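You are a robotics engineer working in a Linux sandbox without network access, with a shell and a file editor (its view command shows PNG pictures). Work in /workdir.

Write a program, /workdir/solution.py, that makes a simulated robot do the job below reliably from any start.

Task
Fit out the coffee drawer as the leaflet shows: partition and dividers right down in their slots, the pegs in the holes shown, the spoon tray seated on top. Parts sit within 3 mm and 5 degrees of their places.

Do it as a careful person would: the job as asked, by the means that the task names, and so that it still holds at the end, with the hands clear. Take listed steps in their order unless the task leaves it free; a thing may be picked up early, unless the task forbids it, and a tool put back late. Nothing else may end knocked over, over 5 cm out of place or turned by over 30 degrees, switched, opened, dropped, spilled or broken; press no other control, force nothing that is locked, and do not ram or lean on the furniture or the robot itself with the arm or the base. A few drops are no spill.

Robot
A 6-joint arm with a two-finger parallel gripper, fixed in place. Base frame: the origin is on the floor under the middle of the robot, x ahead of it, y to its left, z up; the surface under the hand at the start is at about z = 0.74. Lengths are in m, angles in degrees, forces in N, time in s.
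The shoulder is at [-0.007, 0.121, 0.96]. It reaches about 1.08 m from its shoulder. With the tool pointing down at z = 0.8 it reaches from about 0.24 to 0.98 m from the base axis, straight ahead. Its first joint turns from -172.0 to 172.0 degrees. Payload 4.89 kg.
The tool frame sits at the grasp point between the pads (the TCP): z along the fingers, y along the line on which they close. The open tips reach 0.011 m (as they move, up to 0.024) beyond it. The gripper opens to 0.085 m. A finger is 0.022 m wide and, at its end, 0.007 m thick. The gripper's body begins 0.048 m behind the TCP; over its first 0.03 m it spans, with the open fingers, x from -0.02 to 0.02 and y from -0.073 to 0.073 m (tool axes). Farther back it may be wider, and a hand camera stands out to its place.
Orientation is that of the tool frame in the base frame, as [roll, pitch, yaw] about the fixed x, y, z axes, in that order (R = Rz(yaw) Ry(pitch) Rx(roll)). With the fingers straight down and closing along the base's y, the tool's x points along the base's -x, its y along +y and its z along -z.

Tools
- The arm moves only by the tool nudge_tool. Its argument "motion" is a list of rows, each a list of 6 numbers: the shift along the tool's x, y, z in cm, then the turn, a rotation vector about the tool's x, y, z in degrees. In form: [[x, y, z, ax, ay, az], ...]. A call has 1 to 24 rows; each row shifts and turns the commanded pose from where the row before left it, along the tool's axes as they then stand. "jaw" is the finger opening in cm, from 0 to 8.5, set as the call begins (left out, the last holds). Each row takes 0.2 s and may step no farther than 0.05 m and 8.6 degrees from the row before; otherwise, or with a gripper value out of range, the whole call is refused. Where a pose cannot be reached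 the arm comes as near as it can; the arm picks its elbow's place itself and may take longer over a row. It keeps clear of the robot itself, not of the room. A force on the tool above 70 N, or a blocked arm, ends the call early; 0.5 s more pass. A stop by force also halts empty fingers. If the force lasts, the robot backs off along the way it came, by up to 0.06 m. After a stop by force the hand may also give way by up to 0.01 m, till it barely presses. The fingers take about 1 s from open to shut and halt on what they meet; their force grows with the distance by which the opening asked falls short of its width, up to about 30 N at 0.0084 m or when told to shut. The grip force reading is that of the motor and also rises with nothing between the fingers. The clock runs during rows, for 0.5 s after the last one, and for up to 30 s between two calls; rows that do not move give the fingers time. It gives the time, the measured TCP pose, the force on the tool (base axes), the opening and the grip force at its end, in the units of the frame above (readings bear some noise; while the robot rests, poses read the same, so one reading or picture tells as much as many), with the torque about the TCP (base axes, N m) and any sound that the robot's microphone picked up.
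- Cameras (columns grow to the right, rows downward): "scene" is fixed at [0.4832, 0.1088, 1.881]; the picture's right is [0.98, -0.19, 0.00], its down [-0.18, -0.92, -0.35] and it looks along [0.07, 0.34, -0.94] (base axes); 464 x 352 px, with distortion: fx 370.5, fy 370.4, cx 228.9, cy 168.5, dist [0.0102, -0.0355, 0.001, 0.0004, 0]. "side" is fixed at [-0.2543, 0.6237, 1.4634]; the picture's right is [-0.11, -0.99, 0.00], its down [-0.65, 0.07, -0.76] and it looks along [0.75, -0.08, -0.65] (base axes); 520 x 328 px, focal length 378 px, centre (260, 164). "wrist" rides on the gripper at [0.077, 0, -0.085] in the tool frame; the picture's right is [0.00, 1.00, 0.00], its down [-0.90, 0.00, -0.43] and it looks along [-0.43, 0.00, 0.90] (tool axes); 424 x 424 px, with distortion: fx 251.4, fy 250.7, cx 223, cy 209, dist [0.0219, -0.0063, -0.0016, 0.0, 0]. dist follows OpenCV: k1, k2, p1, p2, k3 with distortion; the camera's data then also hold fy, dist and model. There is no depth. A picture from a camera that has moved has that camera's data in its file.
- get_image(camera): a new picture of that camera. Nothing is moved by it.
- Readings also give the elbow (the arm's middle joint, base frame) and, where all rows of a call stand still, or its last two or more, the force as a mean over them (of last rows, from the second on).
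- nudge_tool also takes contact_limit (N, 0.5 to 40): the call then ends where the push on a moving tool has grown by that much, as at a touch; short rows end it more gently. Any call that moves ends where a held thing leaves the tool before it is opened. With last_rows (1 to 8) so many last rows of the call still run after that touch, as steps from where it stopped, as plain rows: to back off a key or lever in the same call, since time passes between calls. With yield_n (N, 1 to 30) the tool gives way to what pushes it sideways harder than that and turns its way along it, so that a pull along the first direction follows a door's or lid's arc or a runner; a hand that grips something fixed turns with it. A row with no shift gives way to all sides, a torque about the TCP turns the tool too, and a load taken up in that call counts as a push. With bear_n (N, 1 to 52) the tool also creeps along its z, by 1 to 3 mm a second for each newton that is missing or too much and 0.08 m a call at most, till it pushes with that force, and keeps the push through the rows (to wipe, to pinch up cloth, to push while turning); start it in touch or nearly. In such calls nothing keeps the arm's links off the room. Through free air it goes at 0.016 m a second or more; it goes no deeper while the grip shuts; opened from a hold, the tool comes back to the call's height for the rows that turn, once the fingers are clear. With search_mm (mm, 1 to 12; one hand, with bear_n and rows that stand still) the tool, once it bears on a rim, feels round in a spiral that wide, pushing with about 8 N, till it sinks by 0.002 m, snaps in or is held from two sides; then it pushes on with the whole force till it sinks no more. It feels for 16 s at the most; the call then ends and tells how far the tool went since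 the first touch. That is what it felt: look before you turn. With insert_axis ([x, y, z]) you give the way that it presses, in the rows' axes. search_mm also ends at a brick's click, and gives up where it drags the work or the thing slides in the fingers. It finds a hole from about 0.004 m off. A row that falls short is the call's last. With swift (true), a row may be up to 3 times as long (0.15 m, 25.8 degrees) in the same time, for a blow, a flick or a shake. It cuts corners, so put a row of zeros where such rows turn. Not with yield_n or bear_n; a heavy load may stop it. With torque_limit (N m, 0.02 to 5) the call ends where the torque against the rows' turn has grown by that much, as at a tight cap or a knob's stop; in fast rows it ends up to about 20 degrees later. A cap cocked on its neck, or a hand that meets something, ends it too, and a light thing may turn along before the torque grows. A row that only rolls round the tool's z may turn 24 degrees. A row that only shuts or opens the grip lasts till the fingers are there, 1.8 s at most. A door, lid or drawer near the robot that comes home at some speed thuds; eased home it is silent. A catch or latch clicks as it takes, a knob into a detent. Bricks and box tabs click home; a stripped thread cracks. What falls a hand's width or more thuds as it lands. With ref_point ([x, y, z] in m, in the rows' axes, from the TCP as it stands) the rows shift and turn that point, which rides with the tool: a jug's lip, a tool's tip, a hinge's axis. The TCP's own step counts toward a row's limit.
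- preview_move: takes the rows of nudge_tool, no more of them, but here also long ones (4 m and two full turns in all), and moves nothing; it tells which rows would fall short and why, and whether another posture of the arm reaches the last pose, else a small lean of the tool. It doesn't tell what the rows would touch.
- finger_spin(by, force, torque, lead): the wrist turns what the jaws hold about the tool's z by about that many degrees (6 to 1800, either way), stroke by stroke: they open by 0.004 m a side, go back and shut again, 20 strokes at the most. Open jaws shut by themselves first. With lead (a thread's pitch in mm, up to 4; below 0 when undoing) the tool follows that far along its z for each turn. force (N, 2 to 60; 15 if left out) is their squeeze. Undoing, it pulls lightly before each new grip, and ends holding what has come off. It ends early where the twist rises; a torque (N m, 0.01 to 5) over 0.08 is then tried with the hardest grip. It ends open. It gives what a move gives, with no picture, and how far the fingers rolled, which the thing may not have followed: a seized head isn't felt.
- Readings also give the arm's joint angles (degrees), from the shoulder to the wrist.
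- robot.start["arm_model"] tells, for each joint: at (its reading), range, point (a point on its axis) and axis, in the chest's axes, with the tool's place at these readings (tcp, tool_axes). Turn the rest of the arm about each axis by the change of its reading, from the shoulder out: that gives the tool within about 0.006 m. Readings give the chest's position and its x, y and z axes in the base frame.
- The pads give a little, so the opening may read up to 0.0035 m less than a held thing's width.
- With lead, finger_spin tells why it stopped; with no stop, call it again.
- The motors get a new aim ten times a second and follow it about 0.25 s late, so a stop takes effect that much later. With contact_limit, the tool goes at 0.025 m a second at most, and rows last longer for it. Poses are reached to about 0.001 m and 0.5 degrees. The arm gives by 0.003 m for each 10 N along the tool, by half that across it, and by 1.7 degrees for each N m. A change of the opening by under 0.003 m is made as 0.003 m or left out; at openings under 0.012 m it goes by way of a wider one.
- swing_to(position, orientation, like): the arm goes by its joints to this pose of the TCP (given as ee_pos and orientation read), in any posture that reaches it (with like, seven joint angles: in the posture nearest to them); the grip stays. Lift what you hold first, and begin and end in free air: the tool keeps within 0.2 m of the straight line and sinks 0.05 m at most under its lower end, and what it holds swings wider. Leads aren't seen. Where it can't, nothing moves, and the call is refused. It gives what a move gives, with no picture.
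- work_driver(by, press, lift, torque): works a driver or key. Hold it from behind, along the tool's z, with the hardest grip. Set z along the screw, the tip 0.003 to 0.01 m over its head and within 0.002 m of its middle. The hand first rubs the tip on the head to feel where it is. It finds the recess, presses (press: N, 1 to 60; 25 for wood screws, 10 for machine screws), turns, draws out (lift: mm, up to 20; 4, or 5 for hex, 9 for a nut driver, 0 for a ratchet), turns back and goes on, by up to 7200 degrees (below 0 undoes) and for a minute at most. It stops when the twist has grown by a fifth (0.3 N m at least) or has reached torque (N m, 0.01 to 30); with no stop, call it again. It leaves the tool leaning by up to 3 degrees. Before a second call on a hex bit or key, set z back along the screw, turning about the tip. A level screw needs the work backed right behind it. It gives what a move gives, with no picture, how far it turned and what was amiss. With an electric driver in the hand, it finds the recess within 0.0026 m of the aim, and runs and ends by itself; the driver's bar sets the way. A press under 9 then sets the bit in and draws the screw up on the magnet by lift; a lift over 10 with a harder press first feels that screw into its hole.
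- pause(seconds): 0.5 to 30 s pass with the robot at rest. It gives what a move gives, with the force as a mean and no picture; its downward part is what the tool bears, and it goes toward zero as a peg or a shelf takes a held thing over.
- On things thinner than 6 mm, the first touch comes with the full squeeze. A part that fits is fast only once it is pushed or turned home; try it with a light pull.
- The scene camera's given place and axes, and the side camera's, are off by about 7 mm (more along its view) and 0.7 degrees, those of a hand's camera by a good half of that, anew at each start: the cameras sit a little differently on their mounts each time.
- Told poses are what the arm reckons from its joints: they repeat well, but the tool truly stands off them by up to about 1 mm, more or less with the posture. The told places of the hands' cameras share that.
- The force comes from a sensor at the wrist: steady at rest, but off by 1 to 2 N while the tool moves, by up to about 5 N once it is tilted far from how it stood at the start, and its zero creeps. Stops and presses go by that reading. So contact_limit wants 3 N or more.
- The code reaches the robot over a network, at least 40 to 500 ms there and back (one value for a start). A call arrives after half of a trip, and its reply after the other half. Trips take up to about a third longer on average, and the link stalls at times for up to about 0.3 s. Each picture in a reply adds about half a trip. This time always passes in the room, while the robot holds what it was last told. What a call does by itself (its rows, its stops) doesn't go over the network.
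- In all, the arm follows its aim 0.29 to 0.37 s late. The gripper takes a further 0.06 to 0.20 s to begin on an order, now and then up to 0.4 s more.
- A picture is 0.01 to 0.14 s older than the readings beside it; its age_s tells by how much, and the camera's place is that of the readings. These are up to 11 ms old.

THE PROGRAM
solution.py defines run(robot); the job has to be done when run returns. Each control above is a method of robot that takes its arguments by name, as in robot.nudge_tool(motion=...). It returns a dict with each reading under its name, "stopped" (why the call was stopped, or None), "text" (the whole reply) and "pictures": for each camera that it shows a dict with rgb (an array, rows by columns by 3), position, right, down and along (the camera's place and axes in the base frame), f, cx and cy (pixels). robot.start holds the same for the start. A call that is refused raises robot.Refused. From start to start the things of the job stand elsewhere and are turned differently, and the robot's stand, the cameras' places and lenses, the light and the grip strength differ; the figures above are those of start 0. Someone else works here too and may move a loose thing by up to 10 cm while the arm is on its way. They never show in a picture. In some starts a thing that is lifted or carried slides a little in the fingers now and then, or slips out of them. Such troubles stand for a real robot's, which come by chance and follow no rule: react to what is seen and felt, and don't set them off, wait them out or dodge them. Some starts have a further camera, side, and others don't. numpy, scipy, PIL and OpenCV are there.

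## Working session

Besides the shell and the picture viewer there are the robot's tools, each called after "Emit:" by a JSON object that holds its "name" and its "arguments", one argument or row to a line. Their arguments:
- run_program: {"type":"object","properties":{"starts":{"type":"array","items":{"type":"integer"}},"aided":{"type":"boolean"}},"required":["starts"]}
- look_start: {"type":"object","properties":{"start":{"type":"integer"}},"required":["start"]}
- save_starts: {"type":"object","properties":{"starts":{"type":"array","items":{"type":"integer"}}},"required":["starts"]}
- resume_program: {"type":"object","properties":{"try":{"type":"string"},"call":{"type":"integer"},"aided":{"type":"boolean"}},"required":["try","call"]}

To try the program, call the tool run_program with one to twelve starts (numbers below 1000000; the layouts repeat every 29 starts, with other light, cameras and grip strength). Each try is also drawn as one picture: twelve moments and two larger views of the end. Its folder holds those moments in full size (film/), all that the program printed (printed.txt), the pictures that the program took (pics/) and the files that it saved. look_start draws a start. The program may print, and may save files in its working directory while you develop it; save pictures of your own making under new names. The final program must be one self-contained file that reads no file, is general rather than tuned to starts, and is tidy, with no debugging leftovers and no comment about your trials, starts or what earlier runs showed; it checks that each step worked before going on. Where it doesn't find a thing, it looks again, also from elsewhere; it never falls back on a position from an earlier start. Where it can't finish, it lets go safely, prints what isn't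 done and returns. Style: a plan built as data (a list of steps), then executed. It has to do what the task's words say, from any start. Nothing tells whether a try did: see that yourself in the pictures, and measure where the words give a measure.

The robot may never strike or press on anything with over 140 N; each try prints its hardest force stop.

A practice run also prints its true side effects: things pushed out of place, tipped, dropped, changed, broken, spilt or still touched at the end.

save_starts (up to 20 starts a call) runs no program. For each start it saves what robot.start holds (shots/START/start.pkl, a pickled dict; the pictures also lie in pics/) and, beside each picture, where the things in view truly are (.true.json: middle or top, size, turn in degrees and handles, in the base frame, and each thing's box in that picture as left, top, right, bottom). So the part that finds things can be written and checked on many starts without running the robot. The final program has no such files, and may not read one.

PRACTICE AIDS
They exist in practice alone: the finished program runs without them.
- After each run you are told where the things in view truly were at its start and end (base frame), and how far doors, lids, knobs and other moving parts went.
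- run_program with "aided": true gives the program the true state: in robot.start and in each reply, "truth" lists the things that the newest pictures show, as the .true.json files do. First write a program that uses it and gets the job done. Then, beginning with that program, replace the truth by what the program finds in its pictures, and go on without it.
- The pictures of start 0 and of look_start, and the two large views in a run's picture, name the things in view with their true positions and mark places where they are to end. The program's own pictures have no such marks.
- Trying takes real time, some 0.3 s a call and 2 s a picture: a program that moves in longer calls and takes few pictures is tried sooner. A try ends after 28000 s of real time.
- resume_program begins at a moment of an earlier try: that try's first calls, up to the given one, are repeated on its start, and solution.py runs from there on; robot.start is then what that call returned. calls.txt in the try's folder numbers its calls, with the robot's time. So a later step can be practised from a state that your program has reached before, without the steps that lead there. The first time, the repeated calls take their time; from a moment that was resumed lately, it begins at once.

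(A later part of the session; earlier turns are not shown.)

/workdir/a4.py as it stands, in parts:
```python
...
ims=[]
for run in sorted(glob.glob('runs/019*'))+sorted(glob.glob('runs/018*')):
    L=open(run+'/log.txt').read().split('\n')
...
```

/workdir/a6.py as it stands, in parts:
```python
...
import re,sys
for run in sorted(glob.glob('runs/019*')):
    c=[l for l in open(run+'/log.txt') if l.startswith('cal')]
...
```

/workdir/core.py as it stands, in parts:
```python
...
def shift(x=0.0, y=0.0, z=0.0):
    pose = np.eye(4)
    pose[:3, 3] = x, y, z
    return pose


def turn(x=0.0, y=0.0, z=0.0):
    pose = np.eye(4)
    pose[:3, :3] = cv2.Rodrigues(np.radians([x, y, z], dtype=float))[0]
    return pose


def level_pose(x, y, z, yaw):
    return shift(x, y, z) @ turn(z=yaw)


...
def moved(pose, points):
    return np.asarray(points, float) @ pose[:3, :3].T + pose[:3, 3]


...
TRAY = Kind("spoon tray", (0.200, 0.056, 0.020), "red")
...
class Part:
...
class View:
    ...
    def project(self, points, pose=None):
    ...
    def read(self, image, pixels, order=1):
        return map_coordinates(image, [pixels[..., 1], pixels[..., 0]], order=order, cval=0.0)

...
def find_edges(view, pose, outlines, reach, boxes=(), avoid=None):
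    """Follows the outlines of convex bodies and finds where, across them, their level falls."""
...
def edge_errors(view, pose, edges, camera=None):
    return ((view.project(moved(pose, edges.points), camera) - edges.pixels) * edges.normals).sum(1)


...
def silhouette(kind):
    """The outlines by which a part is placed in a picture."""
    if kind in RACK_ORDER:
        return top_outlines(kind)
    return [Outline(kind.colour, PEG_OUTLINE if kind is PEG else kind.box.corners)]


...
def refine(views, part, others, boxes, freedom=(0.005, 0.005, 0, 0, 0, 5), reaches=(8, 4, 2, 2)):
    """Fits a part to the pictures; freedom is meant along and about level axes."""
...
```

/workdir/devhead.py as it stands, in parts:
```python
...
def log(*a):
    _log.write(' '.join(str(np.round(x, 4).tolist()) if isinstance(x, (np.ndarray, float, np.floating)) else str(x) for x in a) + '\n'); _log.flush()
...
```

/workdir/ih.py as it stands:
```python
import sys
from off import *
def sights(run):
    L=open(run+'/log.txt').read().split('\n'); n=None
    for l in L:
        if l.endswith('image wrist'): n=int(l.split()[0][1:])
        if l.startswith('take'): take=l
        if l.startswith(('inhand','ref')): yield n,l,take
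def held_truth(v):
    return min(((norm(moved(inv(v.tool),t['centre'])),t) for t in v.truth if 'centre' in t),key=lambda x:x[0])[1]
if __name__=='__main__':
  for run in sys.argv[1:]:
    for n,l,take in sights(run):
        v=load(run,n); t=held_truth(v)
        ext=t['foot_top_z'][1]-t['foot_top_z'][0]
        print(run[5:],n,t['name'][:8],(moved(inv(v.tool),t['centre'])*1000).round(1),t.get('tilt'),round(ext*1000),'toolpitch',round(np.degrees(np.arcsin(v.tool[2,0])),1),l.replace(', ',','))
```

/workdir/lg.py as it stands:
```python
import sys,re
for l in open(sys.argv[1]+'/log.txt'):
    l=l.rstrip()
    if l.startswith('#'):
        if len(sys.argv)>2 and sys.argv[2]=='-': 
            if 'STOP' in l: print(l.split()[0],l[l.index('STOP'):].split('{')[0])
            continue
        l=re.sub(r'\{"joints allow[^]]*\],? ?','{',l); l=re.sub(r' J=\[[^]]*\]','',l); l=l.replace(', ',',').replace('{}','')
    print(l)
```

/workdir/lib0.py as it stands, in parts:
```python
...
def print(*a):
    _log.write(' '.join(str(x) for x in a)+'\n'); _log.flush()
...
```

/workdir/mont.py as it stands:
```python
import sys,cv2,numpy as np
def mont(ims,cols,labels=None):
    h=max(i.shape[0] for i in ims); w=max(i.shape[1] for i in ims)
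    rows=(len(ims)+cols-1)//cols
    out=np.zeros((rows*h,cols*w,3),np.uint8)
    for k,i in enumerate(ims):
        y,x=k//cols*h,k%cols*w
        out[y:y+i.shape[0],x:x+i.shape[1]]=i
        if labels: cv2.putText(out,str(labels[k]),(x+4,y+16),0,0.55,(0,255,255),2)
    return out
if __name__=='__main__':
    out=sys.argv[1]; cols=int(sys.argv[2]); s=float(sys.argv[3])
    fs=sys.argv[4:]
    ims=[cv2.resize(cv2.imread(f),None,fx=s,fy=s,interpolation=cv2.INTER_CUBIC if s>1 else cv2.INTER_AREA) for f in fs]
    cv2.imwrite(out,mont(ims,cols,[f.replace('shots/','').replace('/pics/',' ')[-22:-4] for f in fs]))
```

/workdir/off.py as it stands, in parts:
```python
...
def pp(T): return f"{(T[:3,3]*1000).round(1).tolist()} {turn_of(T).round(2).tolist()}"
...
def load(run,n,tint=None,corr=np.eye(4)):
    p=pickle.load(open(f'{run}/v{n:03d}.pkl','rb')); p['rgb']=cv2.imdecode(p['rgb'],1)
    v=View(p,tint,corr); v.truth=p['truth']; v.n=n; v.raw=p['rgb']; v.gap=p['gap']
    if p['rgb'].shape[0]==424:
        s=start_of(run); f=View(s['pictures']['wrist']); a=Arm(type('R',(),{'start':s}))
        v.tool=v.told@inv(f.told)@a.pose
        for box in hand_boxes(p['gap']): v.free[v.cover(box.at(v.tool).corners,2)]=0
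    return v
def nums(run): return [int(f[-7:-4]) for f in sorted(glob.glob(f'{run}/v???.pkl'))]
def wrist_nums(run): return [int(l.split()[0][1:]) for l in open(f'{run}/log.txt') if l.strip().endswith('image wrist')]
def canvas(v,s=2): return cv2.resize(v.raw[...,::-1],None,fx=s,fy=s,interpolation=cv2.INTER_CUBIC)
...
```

```bash
cd /workdir && python3 lg.py runs/020_start0 - | cut -c1-900 | head -60; python3 - <<'E'
from off import *
run='runs/020_start0'
for n in nums(run):
    t=pickle.load(open(f'{run}/v{n:03d}.pkl','rb'))['truth']
    print(n,[(o['centre'],o['tilt'],o['foot_top_z']) for o in t if 'peg' in o['name'] and abs(o['centre'][0]-.65)<.02 and o['centre'][1]>.4])
E
```

```text
#2 STOP stopped in row 5: the force on the tool changed by as much as was asked; the commanded pose now lies on the row's line, as far along as the tool got 
#3 STOP stopped in row 2: it sank and bears again, or is held from two sides; the commanded pose is now the measured one 
(0, 0) [1.7, -1.1, 21.3] [0.5, -0.2, -0.0] 73, 0.8163]
orientation: [-179.8, 0.7, -178.2]
wrist_force: [0.0, -0.4, 1.3]
mean force: [-0.77, -0.89, 6.91]
moment: [0.09, -0.05, 0.0]
finger_gap: 0.0216
grip_force: 29.8
joint angles: [29.7, 46.8, 0.0, 72.8, 120.2, 90.5, 27.8]
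elbow: [0.3261, 0.1589, 1.251]
joints allow a turn about the tool's z of: [140.0, -200.0]
the tool went since the first touch: [-0.0015, -0.0009, -0.011]
chest position: [-0.0001, -0.0, 0.9601]
chest axes: [[1.0, 0.0, 0.0], [0.0, 1.0, 0.0], [0.0, 0.0, 1.0]]
stopped in row 2: it sank and bears again, or is held from two sides; the commanded pose is now the measured one
#7 STOP stopped in row 5: the force on the tool changed by as much as was asked; the commanded pose now lies on the row's line, as far along as the tool got 
#8 STOP stopped in row 2: it sank and bears again, or is held from two sides; the commanded pose is now the measured one 
(4, 0) [1.2, 0.2, 21.4] [1.3, -0.0, -0.1] 6, 0.8162]
orientation: [-179.0, 0.5, -178.1]
wrist_force: [0.3, -0.6, 0.8]
mean force: [-0.39, -0.79, 7.33]
moment: [0.06, -0.09, 0.03]
finger_gap: 0.0216
grip_force: 30.0
joint angles: [29.9, 47.2, 0.0, 71.8, 119.0, 91.1, 28.0]
elbow: [0.3271, 0.162, 1.2488]
joints allow a turn about the tool's z of: [140.0, -200.0]
the tool went since the first touch: [-0.0051, -0.0002, -0.011]
chest position: [-0.0001, -0.0, 0.9601]
chest axes: [[1.0, 0.0, 0.0], [0.0, 1.0, 0.0], [0.0, 0.0, 1.0]]
stopped in row 2: it sank and bears again, or is held from two sides; the commanded pose is now the measured one
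#12 STOP stopped in row 6: the force on the tool changed by as much as was asked; the commanded pose now lies on the row's line, as far along as the tool got 
#13 STOP stopped in row 2: it sank and bears again, or is held from two sides; the commanded pose is now the measured one 
(-6, 0) [2.1, -1.7, 21.8] [-0.0, -0.1, -0.1] 0.4867, 0.8158]
orientation: [179.7, 0.6, -178.1]
wrist_force: [0.2, 0.4, 0.6]
mean force: [-0.15, 0.09, 7.4]
moment: [0.04, -0.12, 0.02]
finger_gap: 0.0216
grip_force: 29.5
joint angles: [29.5, 46.6, 0.0, 73.2, 120.5, 90.0, 27.6]
elbow: [0.326, 0.1582, 1.2519]
joints allow a turn about the tool's z of: [140.0, -200.0]
the tool went since the first touch: [0.0042, -0.0012, -0.011]
chest position: [-0.0001, -0.0, 0.9601]
chest axes: [[1.0, 0.0, 0.0], [0.0, 1.0, 0.0], [0.0, 0.0, 1.0]]
stopped in row 2: it sank and bears again, or is held from two sides; the commanded pose is now the measured one
#17 STOP stopped in row 5: the force on the tool changed by as much as was asked; the commanded pose now lies on the row's line, as far along as the tool got 
#18 STOP stopped in row 2: it sank and bears again, or is held from two sides; the commanded pose is now the measured one 
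(0, 4) [2.3, -1.6, 22.2] [-0.0, 0.0, -0.1] 4867, 0.8154]
orientation: [179.7, 0.5, -178.1]
wrist_force: [0.3, 0.1, 1.5]
mean force: [-0.02, -0.51, 7.6]
moment: [0.07, -0.09, 0.01]
finger_gap: 0.0211
grip_force: 29.9
joint angles: [29.5, 46.7, 0.0, 73.2, 120.5, 90.0, 27.6]
elbow: [0.326, 0.1579, 1.252]
joints allow a turn about the tool's z of: [140.0, -200.0]
4 [([0.648, 0.487, 0.788], 0, [0.753, 0.822])]
9 [([0.649, 0.488, 0.788], 1, [0.753, 0.822])]
14 [([0.648, 0.487, 0.788], 1, [0.753, 0.822])]
19 [([0.648, 0.487, 0.788], 0, [0.753, 0.822])]
24 [([0.649, 0.487, 0.788], 0, [0.753, 0.822])]
29 [([0.649, 0.487, 0.788], 0, [0.753, 0.822])]
34 [([0.649, 0.488, 0.788], 1, [0.753, 0.823])]
```

```bash
cd /workdir
for s in 4 11 8; do echo == $s; python3 lg.py runs/019_start$s - | grep -v "^#\|^rim" | awk '/^take spoon/,0' | sed 's/, /,/g' | cut -c1-120; done;  for s in 2 5 7 11; do echo == $s; python3 lg.py runs/019_start$s - | grep -v "^#\|^rim\|^rack" | awk '/^take long/,/^take cross/' | sed 's/, /,/g' | cut -c1-120 | grep -B7 -A0 -E "lowered.* [2-9][0-9]\."; done
```

```text
== 4
take spoon tray [-16.0,0.0,14.0] [0.0,180.0,0.0] 0.072 5.435
seen spoon tray [-1.2,1.1,0.0] [0.0,0.0,0.02] 0.9957 462
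seen spoon tray [-0.1,-0.1,0.0] [0.0,0.0,-0.03] 0.9942 510
inhand [-0.5,0.2,-0.5] [-0.03,-0.08,-0.46] 0.9579 273
  stage 0.004 True 6.6 [0.5,0.0,-3.4] [0.06,-0.26,0.01]
  stage -0.008 False 4.2 [0.6,0.1,-4.4] [-0.01,0.24,-0.01]
lowered [0.0,0.0] 4.205
  stage 0.004 True 4.3 [-0.0,-0.2,0.1] [-0.01,-0.01,-0.01]
  stage -0.008 False -0.1 [-0.1,0.5,-1.4] [0.09,-0.11,0.0]
lowered [2.0,0.0] -0.095
track [0.1,0.1,0.0] [0.0,0.0,0.11] 0.9921 250
verify spoon tray [1.2,-0.2,0.7] [6.25,-0.03,0.4] 0.7962 504
== 11
take spoon tray [-21.2,0.0,16.1] [0.0,165.0,0.0] 0.072 4.2463
seen spoon tray [0.1,0.1,0.0] [0.0,0.0,-0.19] 0.8741 375
seen spoon tray [0.3,0.2,0.0] [0.0,0.0,-0.09] 0.7298 335
inhand [0.4,-0.0,-1.6] [-0.05,-0.12,-0.68] 0.9413 337
  stage 0.004 True 7.2 [0.0,-0.1,-2.8] [0.0,-0.34,-0.0]
  stage -0.008 False 4.1 [-0.4,0.0,-1.9] [-0.0,-0.14,0.0]
lowered [0.0,0.0] 4.1181
  stage 0.004 True 4.0 [-0.0,0.2,-0.1] [0.04,0.01,-0.0]
  stage -0.008 False -0.4 [-0.7,0.5,-1.4] [0.07,-0.18,0.02]
lowered [2.0,0.0] -0.3819
track [-0.5,-0.9,0.0] [0.0,0.0,-0.22] 1.0 273
verify spoon tray [-1.3,-1.0,-0.6] [5.48,-0.04,0.48] 0.8355 518
== 8
take spoon tray [-16.0,0.0,14.0] [0.0,180.0,0.0] 0.072 5.1826
seen spoon tray [0.2,0.3,0.0] [0.0,0.0,-0.33] 0.9826 453
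seen spoon tray [0.2,-0.0,0.0] [0.0,0.0,0.01] 0.9646 491
inhand [-0.3,-0.2,1.1] [0.0,-0.27,-0.97] 0.9381 273
  stage 0.004 False 16.8 [-0.6,-0.6,2.1] [-0.09,-0.28,-0.04]
lowered [0.0,0.0] 16.7915
  stage 0.004 False 16.7 [0.2,-0.8,2.0] [-0.12,-0.23,-0.03]
lowered [2.0,0.0] 16.6915
  stage 0.004 False 16.9 [-0.9,-0.2,2.2] [-0.04,-0.19,0.07]
lowered [-2.0,0.0] 16.8915
  stage 0.004 False 17.0 [0.1,-0.5,2.8] [-0.07,-0.37,-0.02]
lowered [0.0,1.5] 16.9915
  stage 0.004 False 16.2 [0.4,-1.9,3.8] [-0.01,-0.26,0.13]
lowered [0.0,-1.5] 16.1915
  stage 0.004 True 6.7 [2.0,-0.9,-1.0] [-0.25,-0.62,-0.08]
  stage -0.008 False 4.8 [0.1,-0.6,2.1] [-0.07,-0.32,-0.02]
lowered [4.0,0.0] 4.7915
  stage 0.004 True 7.3 [-4.6,-0.3,-0.9] [-0.03,-0.46,0.09]
  stage -0.008 False 4.8 [-2.5,-1.8,2.4] [-0.06,-0.52,0.0]
lowered [-4.0,0.0] 4.7915
inhand [-0.2,-0.1,0.5] [0.0,-1.66,-0.45] 0.9317 273
  stage 0.004 True 4.6 [0.0,-0.3,-0.5] [0.03,0.04,0.02]
  stage -0.008 False 0.4 [0.1,-0.0,-0.7] [0.01,-0.03,0.02]
lowered [0.0,0.0] 0.3915
track [-0.5,-2.8,0.0] [0.0,0.0,0.85] 0.9912 225
verify spoon tray [1.5,1.2,1.4] [4.99,-0.08,0.3] 0.7622 484
== 2
seen long divider [-0.1,-0.3,0.0] [0.0,0.0,-0.04] 0.9532 428
level [0.4,0.0,-0.9] [-0.2,0.1,0.41] [0.2,-1.2,1.9]
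inhand [0.6,0.1,0.0] [0.0,0.0,-0.39] 0.8937 269
  stage 0.068 True 68.9 [0.7,0.1,-0.2] [-0.03,-0.01,0.01]
  stage 0.063 True 64.4 [5.6,-0.4,-3.3] [0.04,-0.16,0.05]
  stage 0.052 True 52.8 [2.7,0.3,-2.0] [0.05,-0.14,0.02]
  stage 0.03 False 49.9 [3.5,-1.3,-1.4] [-0.07,-0.12,0.05]
lowered [0.0,0.0] 49.9001
== 5
take long divider [-20.0,0.0,23.4] [0.0,180.0,0.0] 0.02 10.3686
seen long divider [-1.4,-0.1,0.0] [0.0,0.0,-0.01] 0.963 416
level [0.5,0.2,-1.1] [-0.0,-0.4,-0.1] [-1.3,-0.1,-0.6]
inhand [0.8,0.0,0.0] [0.0,-0.0,-0.09] 0.8741 243
  stage 0.068 True 68.6 [3.0,0.9,-2.6] [0.12,-0.09,-0.01]
  stage 0.063 True 63.1 [3.5,0.8,-1.9] [0.09,-0.3,0.01]
  stage 0.052 True 52.6 [3.2,-1.5,-3.3] [0.11,-0.23,-0.01]
lowered [0.0,0.0] 52.6
level [1.3,-0.3,-1.0] [-0.0,-0.1,-0.1] [0.6,0.0,-0.4]
inhand [0.5,0.1,0.0] [-0.0,-0.0,-0.09] 0.8857 248
  stage 0.068 True 67.9 [1.5,-0.2,-0.2] [-0.06,-0.16,-0.02]
  stage 0.063 True 63.6 [3.5,-0.2,-2.4] [-0.01,-0.35,-0.01]
lowered [0.0,0.0] 63.6
== 7
take long divider [-20.0,0.0,23.4] [0.0,180.0,0.0] 0.02 10.3465
seen long divider [-0.5,-0.1,0.0] [0.0,0.0,0.03] 0.954 436
level [-0.0,-0.9,-1.1] [-0.1,0.0,-0.11] [-0.4,-0.1,0.7]
inhand [-1.2,-0.9,0.0] [-0.0,-0.0,-0.12] 0.943 281
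SLID
  stage 0.068 True 68.9 [2.9,1.5,-2.4] [-0.09,-0.21,-0.03]
  stage 0.063 True 64.3 [5.0,0.4,-4.0] [-0.03,-0.34,-0.03]
lowered [0.0,0.0] 64.3014
level [1.1,-0.2,-0.3] [-0.1,0.3,-0.11] [-0.1,0.2,0.6]
inhand [-0.1,-0.9,0.0] [-0.0,0.0,-0.11] 0.9346 286
  stage 0.068 True 68.4 [2.2,1.4,-1.5] [-0.09,-0.05,-0.01]
  stage 0.063 True 64.7 [4.8,0.5,-4.2] [-0.02,-0.29,-0.02]
lowered [0.0,0.0] 64.7003
level [0.6,-0.7,-0.3] [-0.1,0.2,-0.11] [-0.2,0.5,0.3]
inhand [-0.1,-0.9,0.0] [0.0,0.0,-0.14] 0.9475 289
  stage 0.068 True 68.5 [0.5,1.9,-0.5] [-0.16,-0.01,-0.05]
  stage 0.063 True 65.0 [7.3,0.7,-4.9] [-0.0,-0.25,-0.04]
lowered [0.0,0.0] 65.0011
== 11
seen long divider [-2.1,0.0,0.0] [0.0,0.0,-0.07] 0.941 399
level [0.3,0.4,-1.2] [-0.1,0.1,0.19] [1.1,-0.3,-0.7]
inhand [-0.9,0.2,0.0] [0.0,-0.0,-0.27] 0.883 234
  stage 0.068 True 68.6 [1.7,0.5,-1.4] [0.05,-0.09,-0.03]
  stage 0.063 True 64.1 [3.7,0.2,-2.9] [-0.01,-0.16,-0.01]
  stage 0.052 True 52.9 [2.8,0.3,-2.4] [-0.02,-0.21,-0.02]
  stage 0.03 False 48.5 [2.0,-0.0,-1.1] [-0.09,0.02,0.01]
lowered [0.0,0.0] 48.4994
```

```bash
cd /workdir && cat > a7.py <<'E'
from off import *
import re,sys
from ih import held_truth
def fl(s): return [float(x) for x in re.findall(r'-?\d+\.?\d*',s)]
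for run in sys.argv[1:]:
    L=open(run+'/log.txt').read().split('\n'); D=None; kind=None
    for l in L:
        if l.startswith('cal'): c=fl(l); D=level_pose(c[7]/1000,c[8]/1000,0,c[12])
        if l.startswith('take'): kind=l.split('[')[0][5:].strip()
        if l.endswith('image wrist'): n=int(l.split()[0][1:])
        if l.startswith('#') and ' p=' in l:
            p=fl(l.split(' p=')[1])[:6]; T=shift(*p[:3]); T[:3,:3]=Rotation.from_euler('xyz',p[3:6],degrees=True).as_matrix()
        if kind in ('long divider','partition'):
            if l.startswith('inhand'):
                v=load(run,n); t=held_truth(v); ih=moved(inv(v.tool),t['centre'])
                print(); print(run[9:],n,kind[:4],'ih',(ih*1000).round(1).tolist(),'ext',round((t['foot_top_z'][1]-t['foot_top_z'][0])*1000),end=' | ')
            if l.startswith('  stage'):
                q=moved(inv(D)@T,ih)*1000; f=fl(l)
                pitch=np.degrees(np.arcsin(T[2,0]))
                if f[0]>0.05: print(f"h{f[1]:.0f} y{q[1]:.1f} p{pitch:.1f} F{f[2]},{f[4]} M{f[6]}",end=' | ')
E
python3 a7.py runs/019_start{2,5,7,11,4,6}
```

```text
start2 45 part ih [-20.0, -0.8, 33.1] ext 70 | h68 y-0.6 p-0.3 F0.8,0.3 M-0.15 | h64 y-0.6 p-0.3 F0.6,0.6 M-0.07 | h52 y-1.0 p-0.3 F0.7,0.8 M-0.09 | 
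start2 69 long ih [-20.5, -0.9, 22.5] ext 50 | h69 y-0.4 p0.1 F0.7,-0.2 M-0.01 | h64 y-1.1 p-0.1 F5.6,-3.3 M-0.16 | h53 y-2.7 p0.0 F2.7,-2.0 M-0.14 | 
start2 82 long ih [-20.8, -0.7, 22.1] ext 50 | h69 y0.2 p0.1 F3.1,-1.5 M-0.31 | h63 y-0.7 p0.3 F0.9,0.5 M-0.1 | h52 y-0.7 p0.3 F1.1,-0.6 M-0.16 | 
start2 106 long ih [-21.5, -1.3, 22.4] ext 51 | h68 y0.1 p0.2 F-0.3,-0.9 M0.16 | h65 y-0.7 p-0.3 F4.8,-4.7 M-0.11 | h52 y-1.7 p0.2 F-1.3,-0.7 M0.21 | 
start5 43 part ih [-20.1, -0.8, 34.2] ext 70 | h68 y-0.2 p-0.1 F0.8,-0.7 M-0.03 | h63 y-0.0 p-0.2 F0.1,-0.5 M-0.0 | h52 y-0.1 p-0.2 F0.4,-0.2 M-0.03 | 
start5 67 long ih [-20.5, 0.0, 23.7] ext 50 | h69 y0.9 p-0.9 F3.0,-2.6 M-0.09 | h63 y0.3 p-1.0 F3.5,-1.9 M-0.3 | h53 y-1.1 p-1.0 F3.2,-3.3 M-0.23 | 
start5 79 long ih [-20.7, -0.6, 22.9] ext 50 | h68 y1.2 p-0.8 F1.5,-0.2 M-0.16 | h64 y0.6 p-1.0 F3.5,-2.4 M-0.35 | 
start5 90 long ih [-20.4, 0.4, 22.3] ext 50 | h68 y-0.0 p-0.6 F0.2,-0.4 M-0.02 | h63 y0.3 p-0.6 F-0.2,0.2 M-0.02 | h52 y0.1 p-0.6 F0.1,0.1 M-0.0 | 
start5 114 long ih [-20.8, -0.1, 23.0] ext 50 | h68 y1.4 p-0.1 F0.6,0.8 M-0.07 | h63 y1.0 p-0.1 F0.1,-0.1 M0.02 | h52 y1.3 p-0.1 F0.5,-0.5 M-0.05 | 
start7 43 part ih [-21.1, -0.5, 34.0] ext 70 | h68 y1.0 p-0.7 F-0.0,-0.1 M-0.01 | h62 y1.3 p-0.6 F-0.1,0.0 M0.01 | h52 y1.1 p-0.6 F-0.0,-0.1 M-0.01 | 
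start7 80 long ih [-20.7, -0.5, 22.8] ext 51 | h69 y2.1 p-0.2 F2.9,-2.4 M-0.21 | h64 y1.3 p-0.5 F5.0,-4.0 M-0.34 | 
start7 91 long ih [-20.8, -0.5, 22.8] ext 50 | h68 y2.2 p0.2 F2.2,-1.5 M-0.05 | h65 y1.6 p-0.2 F4.8,-4.2 M-0.29 | 
start7 102 long ih [-20.5, -0.3, 22.6] ext 51 | h68 y1.8 p0.8 F0.5,-0.5 M-0.01 | h65 y1.2 p0.2 F7.3,-4.9 M-0.25 | 
start7 124 long ih [-21.7, -0.2, 22.8] ext 52 | h68 y-0.3 p0.9 F-0.0,-0.1 M-0.01 | h63 y-0.3 p0.9 F0.1,-0.5 M-0.04 | h52 y-0.2 p0.9 F0.1,0.1 M0.04 | 
start7 148 long ih [-23.1, -0.4, 24.1] ext 51 | h68 y0.9 p0.2 F-0.0,-0.2 M0.16 | h63 y1.0 p0.2 F-0.1,-0.3 M0.07 | h52 y0.6 p0.1 F-0.3,0.1 M0.08 | 
start11 45 part ih [-20.3, -0.2, 37.8] ext 71 | h68 y0.3 p-0.4 F1.1,-0.3 M-0.03 | h65 y-0.7 p-0.6 F4.9,-3.5 M0.01 | h52 y-2.0 p-0.4 F0.1,0.6 M0.0 | 
start11 69 long ih [-21.7, -0.1, 23.2] ext 50 | h68 y-0.3 p0.4 F0.1,0.1 M-0.01 | h64 y-0.5 p0.5 F0.6,0.0 M-0.14 | h52 y-0.3 p0.4 F0.1,0.4 M-0.05 | 
start11 93 long ih [-21.9, -0.4, 23.3] ext 50 | h69 y0.7 p-0.1 F1.7,-1.4 M-0.09 | h64 y-0.1 p-0.2 F3.7,-2.9 M-0.16 | h53 y-1.5 p-0.3 F2.8,-2.4 M-0.21 | 
start11 106 long ih [-21.5, -0.4, 22.1] ext 50 | h68 y-0.6 p-0.2 F-0.4,-0.2 M0.07 | h63 y-0.8 p-0.2 F-0.6,0.3 M0.11 | h52 y-1.0 p-0.2 F-0.5,-0.2 M0.07 | 
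start4 45 part ih [-19.4, 0.4, 34.2] ext 70 | h68 y-0.9 p-0.1 F-0.4,-0.4 M0.01 | h63 y-0.9 p0.0 F-0.0,-0.3 M0.0 | h52 y-0.6 p-0.0 F0.1,-0.2 M-0.07 | 
start4 69 long ih [-20.3, 0.5, 23.3] ext 51 | h68 y0.1 p0.1 F-0.2,-0.6 M0.08 | h63 y0.2 p0.1 F-0.1,-0.6 M0.01 | h52 y0.1 p0.1 F0.2,-0.3 M-0.05 | 
start4 93 long ih [-20.1, 0.8, 23.3] ext 51 | h68 y0.8 p0.2 F-0.2,-0.4 M0.05 | h63 y0.4 p0.2 F-0.1,-0.0 M0.01 | h52 y0.6 p0.2 F-0.1,-0.0 M0.03 | 
start6 43 part ih [-20.4, -1.0, 35.0] ext 70 | h68 y0.0 p-0.2 F0.3,-0.1 M-0.01 | h63 y0.1 p-0.2 F-0.2,-0.1 M0.06 | h51 y0.1 p-0.2 F-0.0,0.1 M0.04 | 
start6 67 long ih [-19.5, -0.5, 23.9] ext 50 | h68 y0.0 p0.0 F-0.1,0.3 M0.05 | h63 y-0.2 p0.0 F-0.4,-0.1 M0.11 | h52 y-0.1 p0.1 F-0.3,0.1 M0.08 | 
start6 91 long ih [-20.5, -0.2, 23.5] ext 50 | h68 y0.6 p0.2 F0.1,-0.1 M-0.07 | h63 y0.6 p0.2 F0.2,0.1 M-0.04 | h52 y0.5 p0.2 F0.0,0.2 M-0.05 | 
```

```bash
cd /workdir && python3 ih.py runs/019_start8 runs/019_start4 runs/019_start11| grep spoon; python3 lg.py runs/019_start8 | awk '/^take spoon/,/^#312 /' | cut -c1-150 | sed 's/{"joints.*//; s/STOP.*/STOP/; s/{.mean.*//' | grep -v "^seen\|^rim" | head -40; python3 - <<'E'
from off import *
run='runs/019_start8'
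ns=wrist_nums(run)[-6:]
cv2.imwrite('v/a.png',mont([canvas(load(run,n),1.4) for n in ns[:4]],4,ns))
E
```

```text
019_start8 287 spoon tr [-12.8  -0.4  16.8] 0 29 toolpitch -0.3 inhand [-0.3,-0.2,1.1] [0.0,-0.27,-0.97] 0.9381 273
019_start8 314 spoon tr [-13.   -0.5  16.5] 2 35 toolpitch -0.2 inhand [-0.2,-0.1,0.5] [0.0,-1.66,-0.45] 0.9317 273
019_start4 317 spoon tr [-14.8   0.1  17.8] 0 28 toolpitch -0.0 inhand [-0.5,0.2,-0.5] [-0.03,-0.08,-0.46] 0.9579 273
019_start11 290 spoon tr [-14.5  -0.3  24.6] 0 29 toolpitch -15.0 inhand [0.4,-0.0,-1.6] [-0.05,-0.12,-0.68] 0.9413 337
take spoon tray [-16.0, 0.0, 14.0] [0.0, 180.0, 0.0] 0.072 5.1826
#277 nudge rows=1 {'jaw': 7.2} t=544.6 p=[0.6012,0.2866,0.9683] o=[179.8,22.2,-104.4] F=[0.0,-0.2,-1.5] M=[0.15,-0.02,0.01] gap=0.072 g=0.1  
#278 nudge rows=16  t=548.6 p=[0.8187,0.0492,0.8399] o=[179.7,0.3,-88.3] F=[0.2,0.9,0.4] M=[-0.13,0.03,0.01] gap=0.072 g=0.0  
#279 image wrist
#280 nudge rows=3  t=550.1 p=[0.8147,0.0471,0.8181] o=[179.8,0.3,-88.8] F=[0.9,1.0,0.4] M=[-0.13,0.13,0.01] gap=0.072 g=0.0  
#281 image wrist
#282 nudge rows=13 {'contact_limit': 6} t=553.6 p=[0.8125,0.047,0.771] o=[179.8,0.3,-88.8] F=[1.1,0.5,1.0] M=[-0.07,0.14,0.0] gap=0.072 g=0.1  
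#283 nudge rows=1 {'jaw': 0.0} t=555.8 p=[0.8124,0.047,0.7712] o=[179.8,0.2,-88.8] F=[1.1,0.6,1.0] M=[-0.06,0.14,0.0] gap=0.0563 g=27.0  
#284 nudge rows=3  t=557.2 p=[0.8123,0.0462,0.8005] o=[179.8,0.2,-88.8] F=[1.1,1.4,-1.1] M=[-0.21,0.16,-0.01] gap=0.0563 g=27.8  
#285 nudge rows=24  t=563.3 p=[0.4461,0.4901,0.91] o=[179.6,0.3,-128.7] F=[0.8,0.2,-0.3] M=[-0.02,0.12,-0.01] gap=0.0563 g=26.6  
#286 nudge rows=4  t=564.8 p=[0.4444,0.493,0.8698] o=[179.6,0.3,-129.1] F=[0.6,0.3,0.1] M=[-0.05,0.09,0.01] gap=0.0563 g=26.8  
#287 image wrist
inhand [-0.3, -0.2, 1.1] [0.0, -0.27, -0.97] 0.9381 273
#288 nudge rows=5  t=566.9 p=[0.4489,0.4963,0.8459] o=[179.8,-0.2,-129.2] F=[0.5,0.9,3.5] M=[-0.36,0.23,-0.01] gap=0.056 g=27.3  
#289 nudge rows=3  t=568.2 p=[0.4489,0.4963,0.8457] o=[179.8,-0.2,-129.2] F=[0.6,1.2,3.3] M=[-0.38,0.24,-0.02] gap=0.056 g=27.3  
#290 nudge rows=7 {'contact_limit': 9} t=569.7 p=[0.449,0.4968,0.842] o=[179.8,0.0,-129.3] F=[1.3,1.2,1.2] M=[-0.11,0.12,0.02] gap=0.056 g=27.3 STOP
  stage 0.004 False 16.8 [-0.6, -0.6, 2.1] [-0.09, -0.28, -0.04]
lowered [0.0, 0.0] 16.7915
#291 nudge rows=3  t=571.0 p=[0.4486,0.4965,0.8456] o=[179.7,0.4,-129.3] F=[0.9,0.8,-0.6] M=[-0.11,0.12,-0.01] gap=0.056 g=27.0  
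#292 nudge rows=3  t=572.3 p=[0.4494,0.4983,0.8454] o=[179.7,0.4,-129.3] F=[0.3,0.7,-0.5] M=[-0.11,0.04,0.01] gap=0.056 g=27.1  
#293 nudge rows=8 {'contact_limit': 9} t=573.8 p=[0.4498,0.4983,0.8419] o=[179.6,0.2,-129.2] F=[1.0,0.5,1.3] M=[-0.13,0.18,0.01] gap=0.056 g=27.5 STOP
  stage 0.004 False 16.7 [0.2, -0.8, 2.0] [-0.12, -0.23, -0.03]
lowered [2.0, 0.0] 16.6915
#294 nudge rows=3  t=575.1 p=[0.4498,0.4983,0.8463] o=[179.7,0.4,-129.3] F=[0.6,0.7,-1.0] M=[-0.08,0.08,-0.01] gap=0.056 g=26.8  
#295 nudge rows=3  t=576.4 p=[0.4476,0.4954,0.8456] o=[179.7,0.5,-129.2] F=[3.1,2.4,-0.6] M=[-0.13,0.08,0.02] gap=0.056 g=27.2  
#296 nudge rows=8 {'contact_limit': 9} t=577.8 p=[0.4476,0.4955,0.8421] o=[179.8,0.3,-129.4] F=[1.2,1.7,1.1] M=[-0.21,0.15,-0.09] gap=0.056 g=27.3 STO
  stage 0.004 False 16.9 [-0.9, -0.2, 2.2] [-0.04, -0.19, 0.07]
lowered [-2.0, 0.0] 16.8915
#297 nudge rows=3  t=579.2 p=[0.4479,0.4948,0.8441] o=[179.7,0.9,-129.5] F=[2.8,3.8,-2.7] M=[0.11,-0.12,-0.13] gap=0.056 g=27.4  
#298 nudge rows=3  t=580.5 p=[0.4469,0.497,0.8458] o=[179.7,0.4,-129.3] F=[0.4,0.7,-0.8] M=[-0.1,0.06,-0.01] gap=0.056 g=27.0  
#299 nudge rows=8 {'contact_limit': 9} t=581.9 p=[0.4474,0.498,0.8422] o=[179.8,0.2,-129.4] F=[0.8,0.8,0.5] M=[-0.05,0.05,0.0] gap=0.056 g=26.4 STOP
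  stage 0.004 False 17.0 [0.1, -0.5, 2.8] [-0.07, -0.37, -0.02]
lowered [0.0, 1.5] 16.9915
#300 nudge rows=3  t=583.2 p=[0.4471,0.4977,0.8462] o=[179.8,0.1,-129.3] F=[1.0,0.7,-0.3] M=[-0.1,0.15,0.0] gap=0.056 g=27.1  
#301 nudge rows=3  t=584.6 p=[0.4497,0.4957,0.8458] o=[179.8,0.1,-129.3] F=[0.6,0.9,-1.1] M=[-0.12,0.09,-0.01] gap=0.056 g=26.8  
#302 nudge rows=8 {'contact_limit': 9} t=586.0 p=[0.4507,0.4954,0.8414] o=[179.8,0.1,-129.5] F=[1.7,-0.4,-0.5] M=[-0.18,0.08,-0.15] gap=0.056 g=27.7 S
  stage 0.004 False 16.2 [0.4, -1.9, 3.8] [-0.01, -0.26, 0.13]
lowered [0.0, -1.5] 16.1915
#303 nudge rows=3  t=587.3 p=[0.4497,0.4955,0.8455] o=[179.7,0.3,-129.2] F=[0.3,0.6,-1.1] M=[-0.09,0.04,-0.01] gap=0.056 g=27.7  
#304 nudge rows=3  t=588.7 p=[0.4512,0.4995,0.8456] o=[179.7,0.2,-129.2] F=[0.7,0.1,-0.3] M=[-0.02,0.08,0.0] gap=0.056 g=27.6  
```

View /workdir/v/a.png

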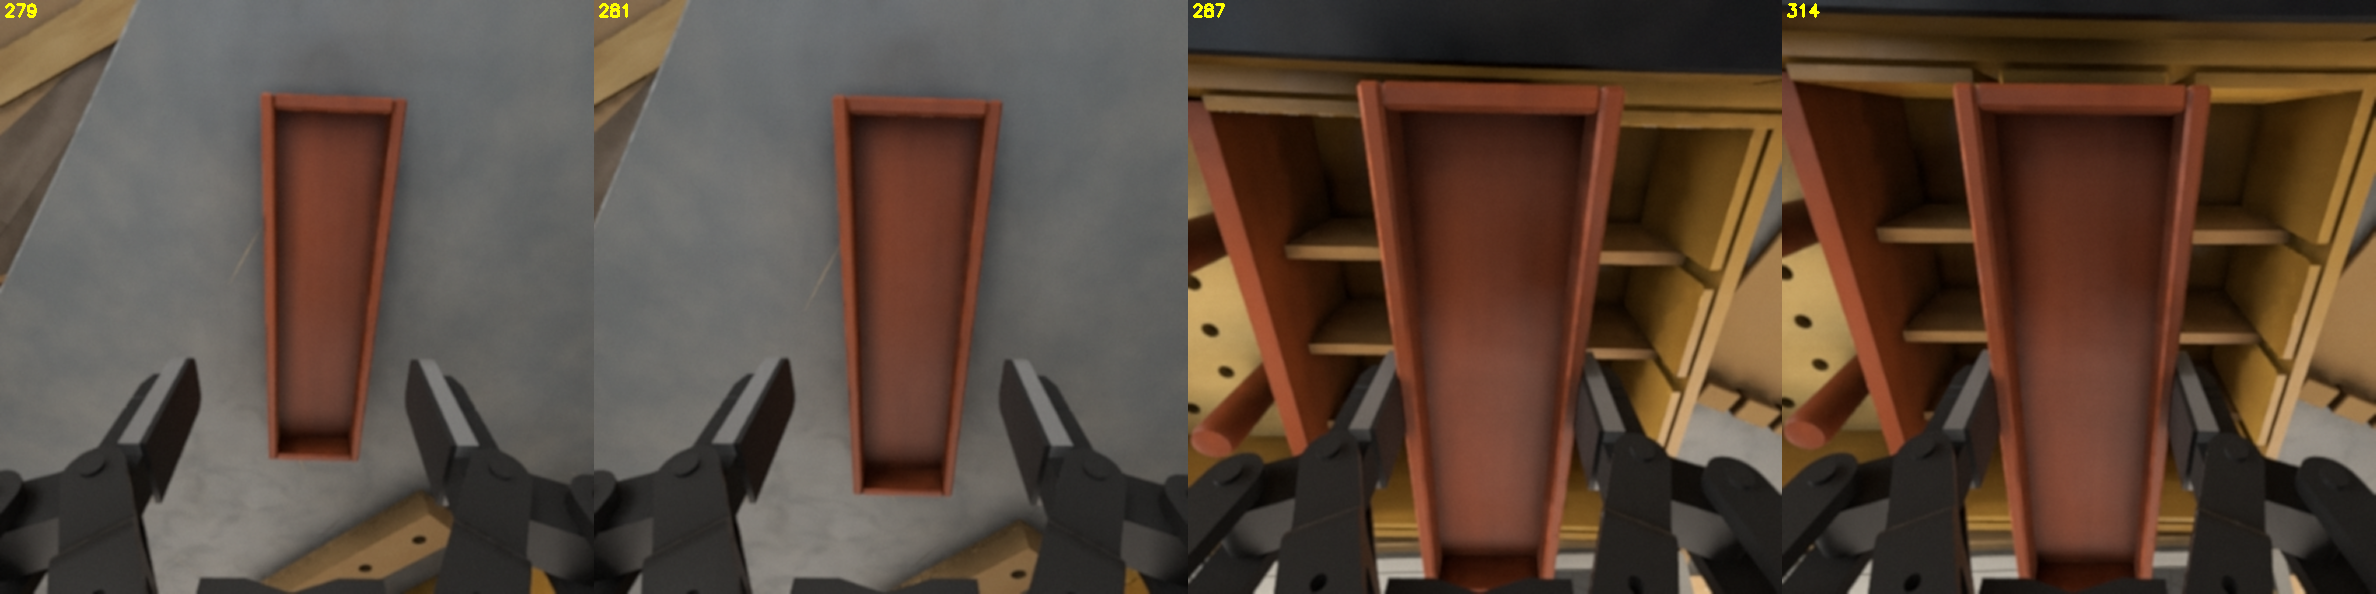

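```bash
cd /workdir && cat > a8.py <<'E'
from off import *
import re,sys
def fl(s): return [float(x) for x in re.findall(r'-?\d+\.?\d*',s)]
for run in sorted(glob.glob('runs/019*')+glob.glob('runs/018*')):
    L=open(run+'/log.txt').read().split('\n'); D=None
    for l in L:
        if l.startswith('cal'): c=fl(l); D=level_pose(c[7]/1000,c[8]/1000,0,c[12]); corr=shift(*np.array(c[1:4])/1000)@turn(*c[4:7])
        if l.endswith('image wrist'): n=int(l.split()[0][1:])
        if l.startswith('seen spoon'):
            v=load(run,n,corr=corr); t=[o for o in v.truth if o['name']=='spoon tray'][0]
            P=level_pose(*t['centre'][:2],0.758,t['yaw'])
            if (inv(v.tool)@P)[0,0]<0: P=P@turn(z=180)
            # P x now = tool x
            f=refine([v],Part(TRAY,P),[],[])
            e=find_edges(v,f.pose,silhouette(TRAY),2); err=-edge_errors(v,f.pose,e)
            mm=err*norm(moved(f.pose,e.points)-v.eye,axis=1)/251*1000
            near=e.points[:,0]>0.0999; far=e.points[:,0]<-0.0999; side=abs(e.points[:,1])>0.0279
            print(run[5:],n,t['size'],t['foot_top_z'],pp(inv(P)@f.pose),'near',np.median(mm[near]).round(2),np.unique(e.points[near,2].round(3))[[0,-1]],'far',np.median(mm[far]).round(2),np.unique(e.points[far,2].round(3))[[0,-1]],'side',np.median(mm[side]).round(2))
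E
python3 a8.py
```

```text
numpy/_core/fromnumeric.py:3860: RuntimeWarning: Mean of empty slice.
  return _methods._mean(a, axis=axis, dtype=dtype,
numpy/_core/_methods.py:144: RuntimeWarning: invalid value encountered in scalar divide
  ret = ret.dtype.type(ret / rcount)
Traceback (most recent call last):
  File "/workdir/a8.py", line 18, in <module>
    print(run[5:],n,t['size'],t['foot_top_z'],pp(inv(P)@f.pose),'near',np.median(mm[near]).round(2),np.unique(e.points[near,2].round(3))[[0,-1]],'far',np.median(mm[far]).round(2),np.unique(e.points[far,2].round(3))[[0,-1]],'side',np.median(mm[side]).round(2))
                                                                                                    ~~~~~~~~~~~~~~~~~~~~~~~~~~~~~~~~~~~~^^^^^^^^
IndexError: index 0 is out of bounds for axis 0 with size 0
```

```bash
cd /workdir && sed -i 's/np.unique(e.points\[near,2\].round(3))\[\[0,-1\]\]/near.sum()/; s/np.unique(e.points\[far,2\].round(3))\[\[0,-1\]\]/far.sum()/' a8.py && python3 a8.py 2>/dev/null; python3 - <<'E'
from off import *
run='runs/019_start8'
ims=[]
for n in wrist_nums(run)[10:15]:
    v=load(run,n); t=[o for o in v.truth if o['name']=='spoon tray']
    if not t: continue
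    t=t[0]; P=level_pose(*t['centre'][:2],0.758,t['yaw']); c=v.project(P[:3,3])
    im=canvas(v,4); x,y=(c*4).astype(int); im=cv2.copyMakeBorder(im,400,400,400,400,0)[y:y+800,x:x+800]; ims.append(im)
cv2.imwrite('v/a.png',mont(ims[:3],3))
E
```

```text
018_start1 438 [0.056, 0.2, 0.028] [0.74, 0.768] [0.0, 0.0, 0.0] [0.0, 0.0, -0.0] near nan 0 far nan 0 side nan
018_start1 440 [0.056, 0.2, 0.028] [0.74, 0.768] [0.0, 0.0, 0.0] [0.0, 0.0, -0.0] near nan 0 far nan 0 side nan
018_start3 610 [0.056, 0.2, 0.028] [0.74, 0.768] [0.0, 0.0, 0.0] [0.0, 0.0, -0.0] near nan 0 far nan 0 side -0.79
018_start3 612 [0.056, 0.2, 0.028] [0.74, 0.768] [0.0, 0.0, 0.0] [0.0, 0.0, 0.0] near nan 0 far nan 0 side nan
019_start11 282 [0.056, 0.2, 0.028] [0.74, 0.768] [-0.0, 0.0, 0.0] [0.0, 0.0, 0.0] near nan 0 far nan 0 side nan
019_start11 284 [0.056, 0.2, 0.028] [0.74, 0.768] [-0.0, 0.0, 0.0] [0.0, 0.0, 0.0] near nan 0 far nan 0 side -1.15
019_start2 292 [0.056, 0.2, 0.028] [0.74, 0.768] [0.1, -2.5, 0.0] [0.0, 0.0, -1.15] near 0.31 2 far 0.45 1 side -0.25
019_start2 294 [0.056, 0.2, 0.028] [0.74, 0.768] [-1.2, -2.5, 0.0] [0.0, 0.0, -1.31] near 0.02 2 far nan 0 side 0.03
019_start4 309 [0.056, 0.2, 0.028] [0.74, 0.768] [0.0, 0.0, 0.0] [0.0, 0.0, 0.0] near nan 0 far nan 0 side nan
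019_start4 311 [0.056, 0.2, 0.028] [0.74, 0.768] [0.0, 0.0, 0.0] [0.0, 0.0, 0.0] near nan 0 far nan 0 side nan
019_start6 419 [0.056, 0.2, 0.028] [0.74, 0.768] [-0.0, 0.0, 0.0] [0.0, 0.0, 0.0] near 0.15 3 far 1.22 1 side -0.85
019_start6 421 [0.056, 0.2, 0.028] [0.74, 0.768] [1.0, -1.6, 0.0] [0.0, 0.0, 1.27] near nan 0 far -1.12 1 side 0.26
019_start7 356 [0.056, 0.2, 0.028] [0.74, 0.768] [0.0, 0.0, 0.0] [0.0, 0.0, 0.0] near nan 0 far nan 0 side nan
019_start7 358 [0.056, 0.2, 0.028] [0.74, 0.768] [0.0, 0.0, 0.0] [0.0, 0.0, 0.0] near nan 0 far nan 0 side nan
019_start8 279 [0.056, 0.2, 0.028] [0.74, 0.768] [0.0, 0.0, 0.0] [0.0, 0.0, 0.0] near nan 0 far nan 0 side nan
019_start8 281 [0.056, 0.2, 0.028] [0.74, 0.768] [0.0, 0.0, 0.0] [0.0, 0.0, 0.0] near nan 0 far nan 0 side nan
019_start9 284 [0.056, 0.2, 0.028] [0.74, 0.768] [0.0, 0.0, 0.0] [0.0, 0.0, 0.0] near nan 0 far nan 0 side -0.18
019_start9 294 [0.056, 0.2, 0.028] [0.74, 0.768] [-0.0, 0.0, 0.0] [0.0, 0.0, 0.0] near nan 0 far nan 0 side nan
019_start9 296 [0.056, 0.2, 0.028] [0.74, 0.768] [-0.0, 0.0, 0.0] [0.0, 0.0, 0.0] near nan 0 far nan 0 side 0.36
```

View /workdir/v/a.png

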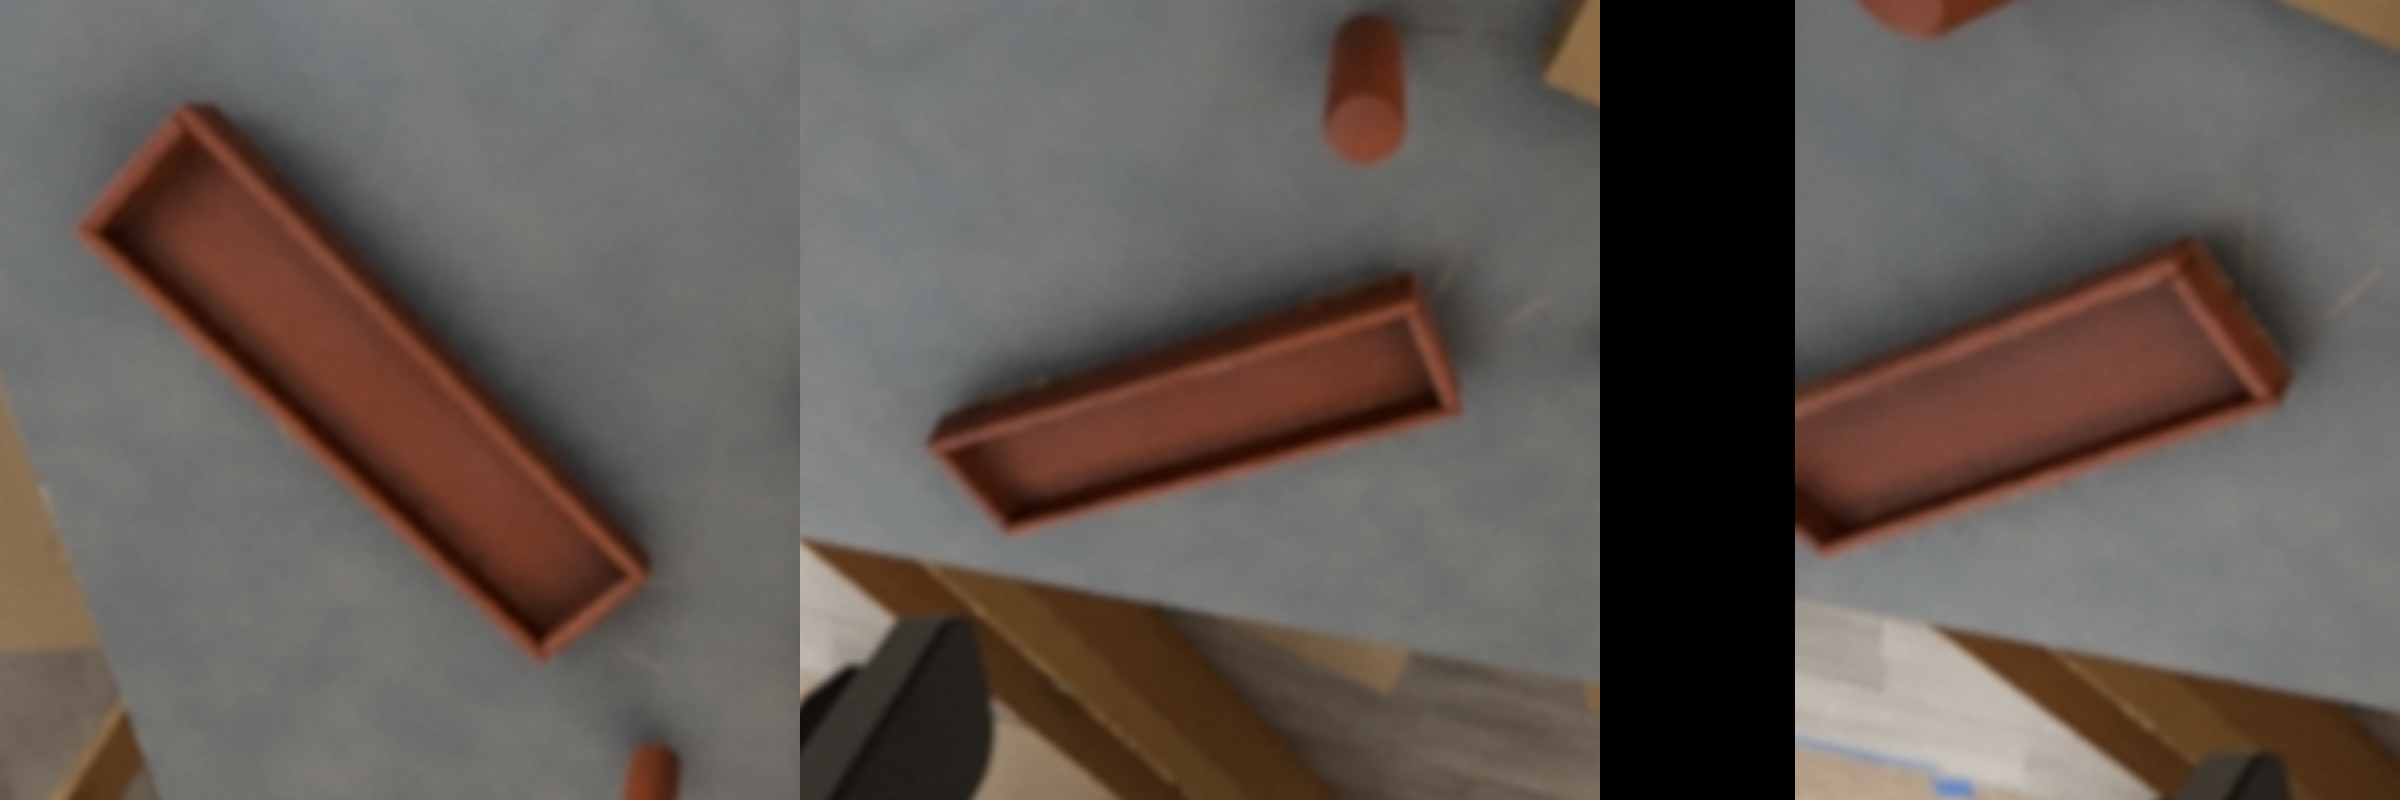

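```bash
cd /workdir && sed -i "s/0.758,t\['yaw'\])/0.758,t['yaw']+90)/" a8.py && python3 a8.py 2>/dev/null | sed 's/\[0.056.*0.768\]//'
```

```text
018_start1 438  [0.9, -0.9, 0.0] [0.0, 0.0, 0.38] near -0.05 66 far -0.41 41 side 0.04
018_start1 440  [1.1, -0.7, 0.0] [0.0, 0.0, 0.38] near -0.03 77 far -0.14 45 side 0.0
018_start3 610  [0.6, 0.3, 0.0] [0.0, 0.0, -0.38] near -0.03 69 far -0.35 43 side -0.04
018_start3 612  [0.5, 0.5, 0.0] [0.0, 0.0, -0.37] near -0.02 82 far -0.49 47 side -0.11
019_start11 282  [-0.0, -0.6, 0.0] [0.0, 0.0, -0.53] near -0.06 84 far -1.56 38 side -0.34
019_start11 284  [-0.3, -0.9, 0.0] [0.0, 0.0, -0.62] near -0.04 98 far -1.31 40 side -0.49
019_start2 292  [-0.8, -1.3, 0.0] [0.0, 0.0, 0.22] near -0.01 72 far -1.44 43 side -0.14
019_start2 294  [-0.9, -1.2, 0.0] [0.0, 0.0, 0.18] near -0.01 86 far -1.14 48 side -0.2
019_start4 309  [-0.6, 0.1, 0.0] [0.0, 0.0, 0.04] near -0.05 70 far -0.31 43 side 0.04
019_start4 311  [-0.5, 0.3, 0.0] [0.0, 0.0, 0.02] near -0.02 83 far -0.06 47 side 0.01
019_start6 419  [0.9, -0.3, 0.0] [0.0, 0.0, 0.35] near -0.06 66 far -0.56 42 side -0.04
019_start6 421  [0.7, -0.3, 0.0] [0.0, 0.0, 0.29] near -0.04 77 far -0.72 46 side -0.05
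019_start7 356  [0.8, 0.8, 0.0] [0.0, 0.0, -0.02] near -0.02 73 far -0.43 44 side -0.14
019_start7 358  [0.7, 0.5, 0.0] [0.0, 0.0, -0.02] near 0.0 87 far -0.16 48 side -0.16
019_start8 279  [0.6, 0.1, 0.0] [0.0, 0.0, -0.38] near 0.05 70 far 0.69 43 side 0.1
019_start8 281  [0.4, 0.1, 0.0] [0.0, 0.0, -0.37] near 0.04 82 far 0.78 47 side 0.03
019_start9 284  [-2.7, -1.2, 0.0] [0.0, 0.0, 0.33] near nan 0 far 0.02 55 side -0.13
019_start9 294  [0.1, 0.5, 0.0] [0.0, 0.0, 0.17] near -0.03 82 far -0.22 38 side -0.09
019_start9 296  [0.1, 0.3, 0.0] [0.0, 0.0, 0.16] near -0.05 91 far -0.59 41 side -0.19
```

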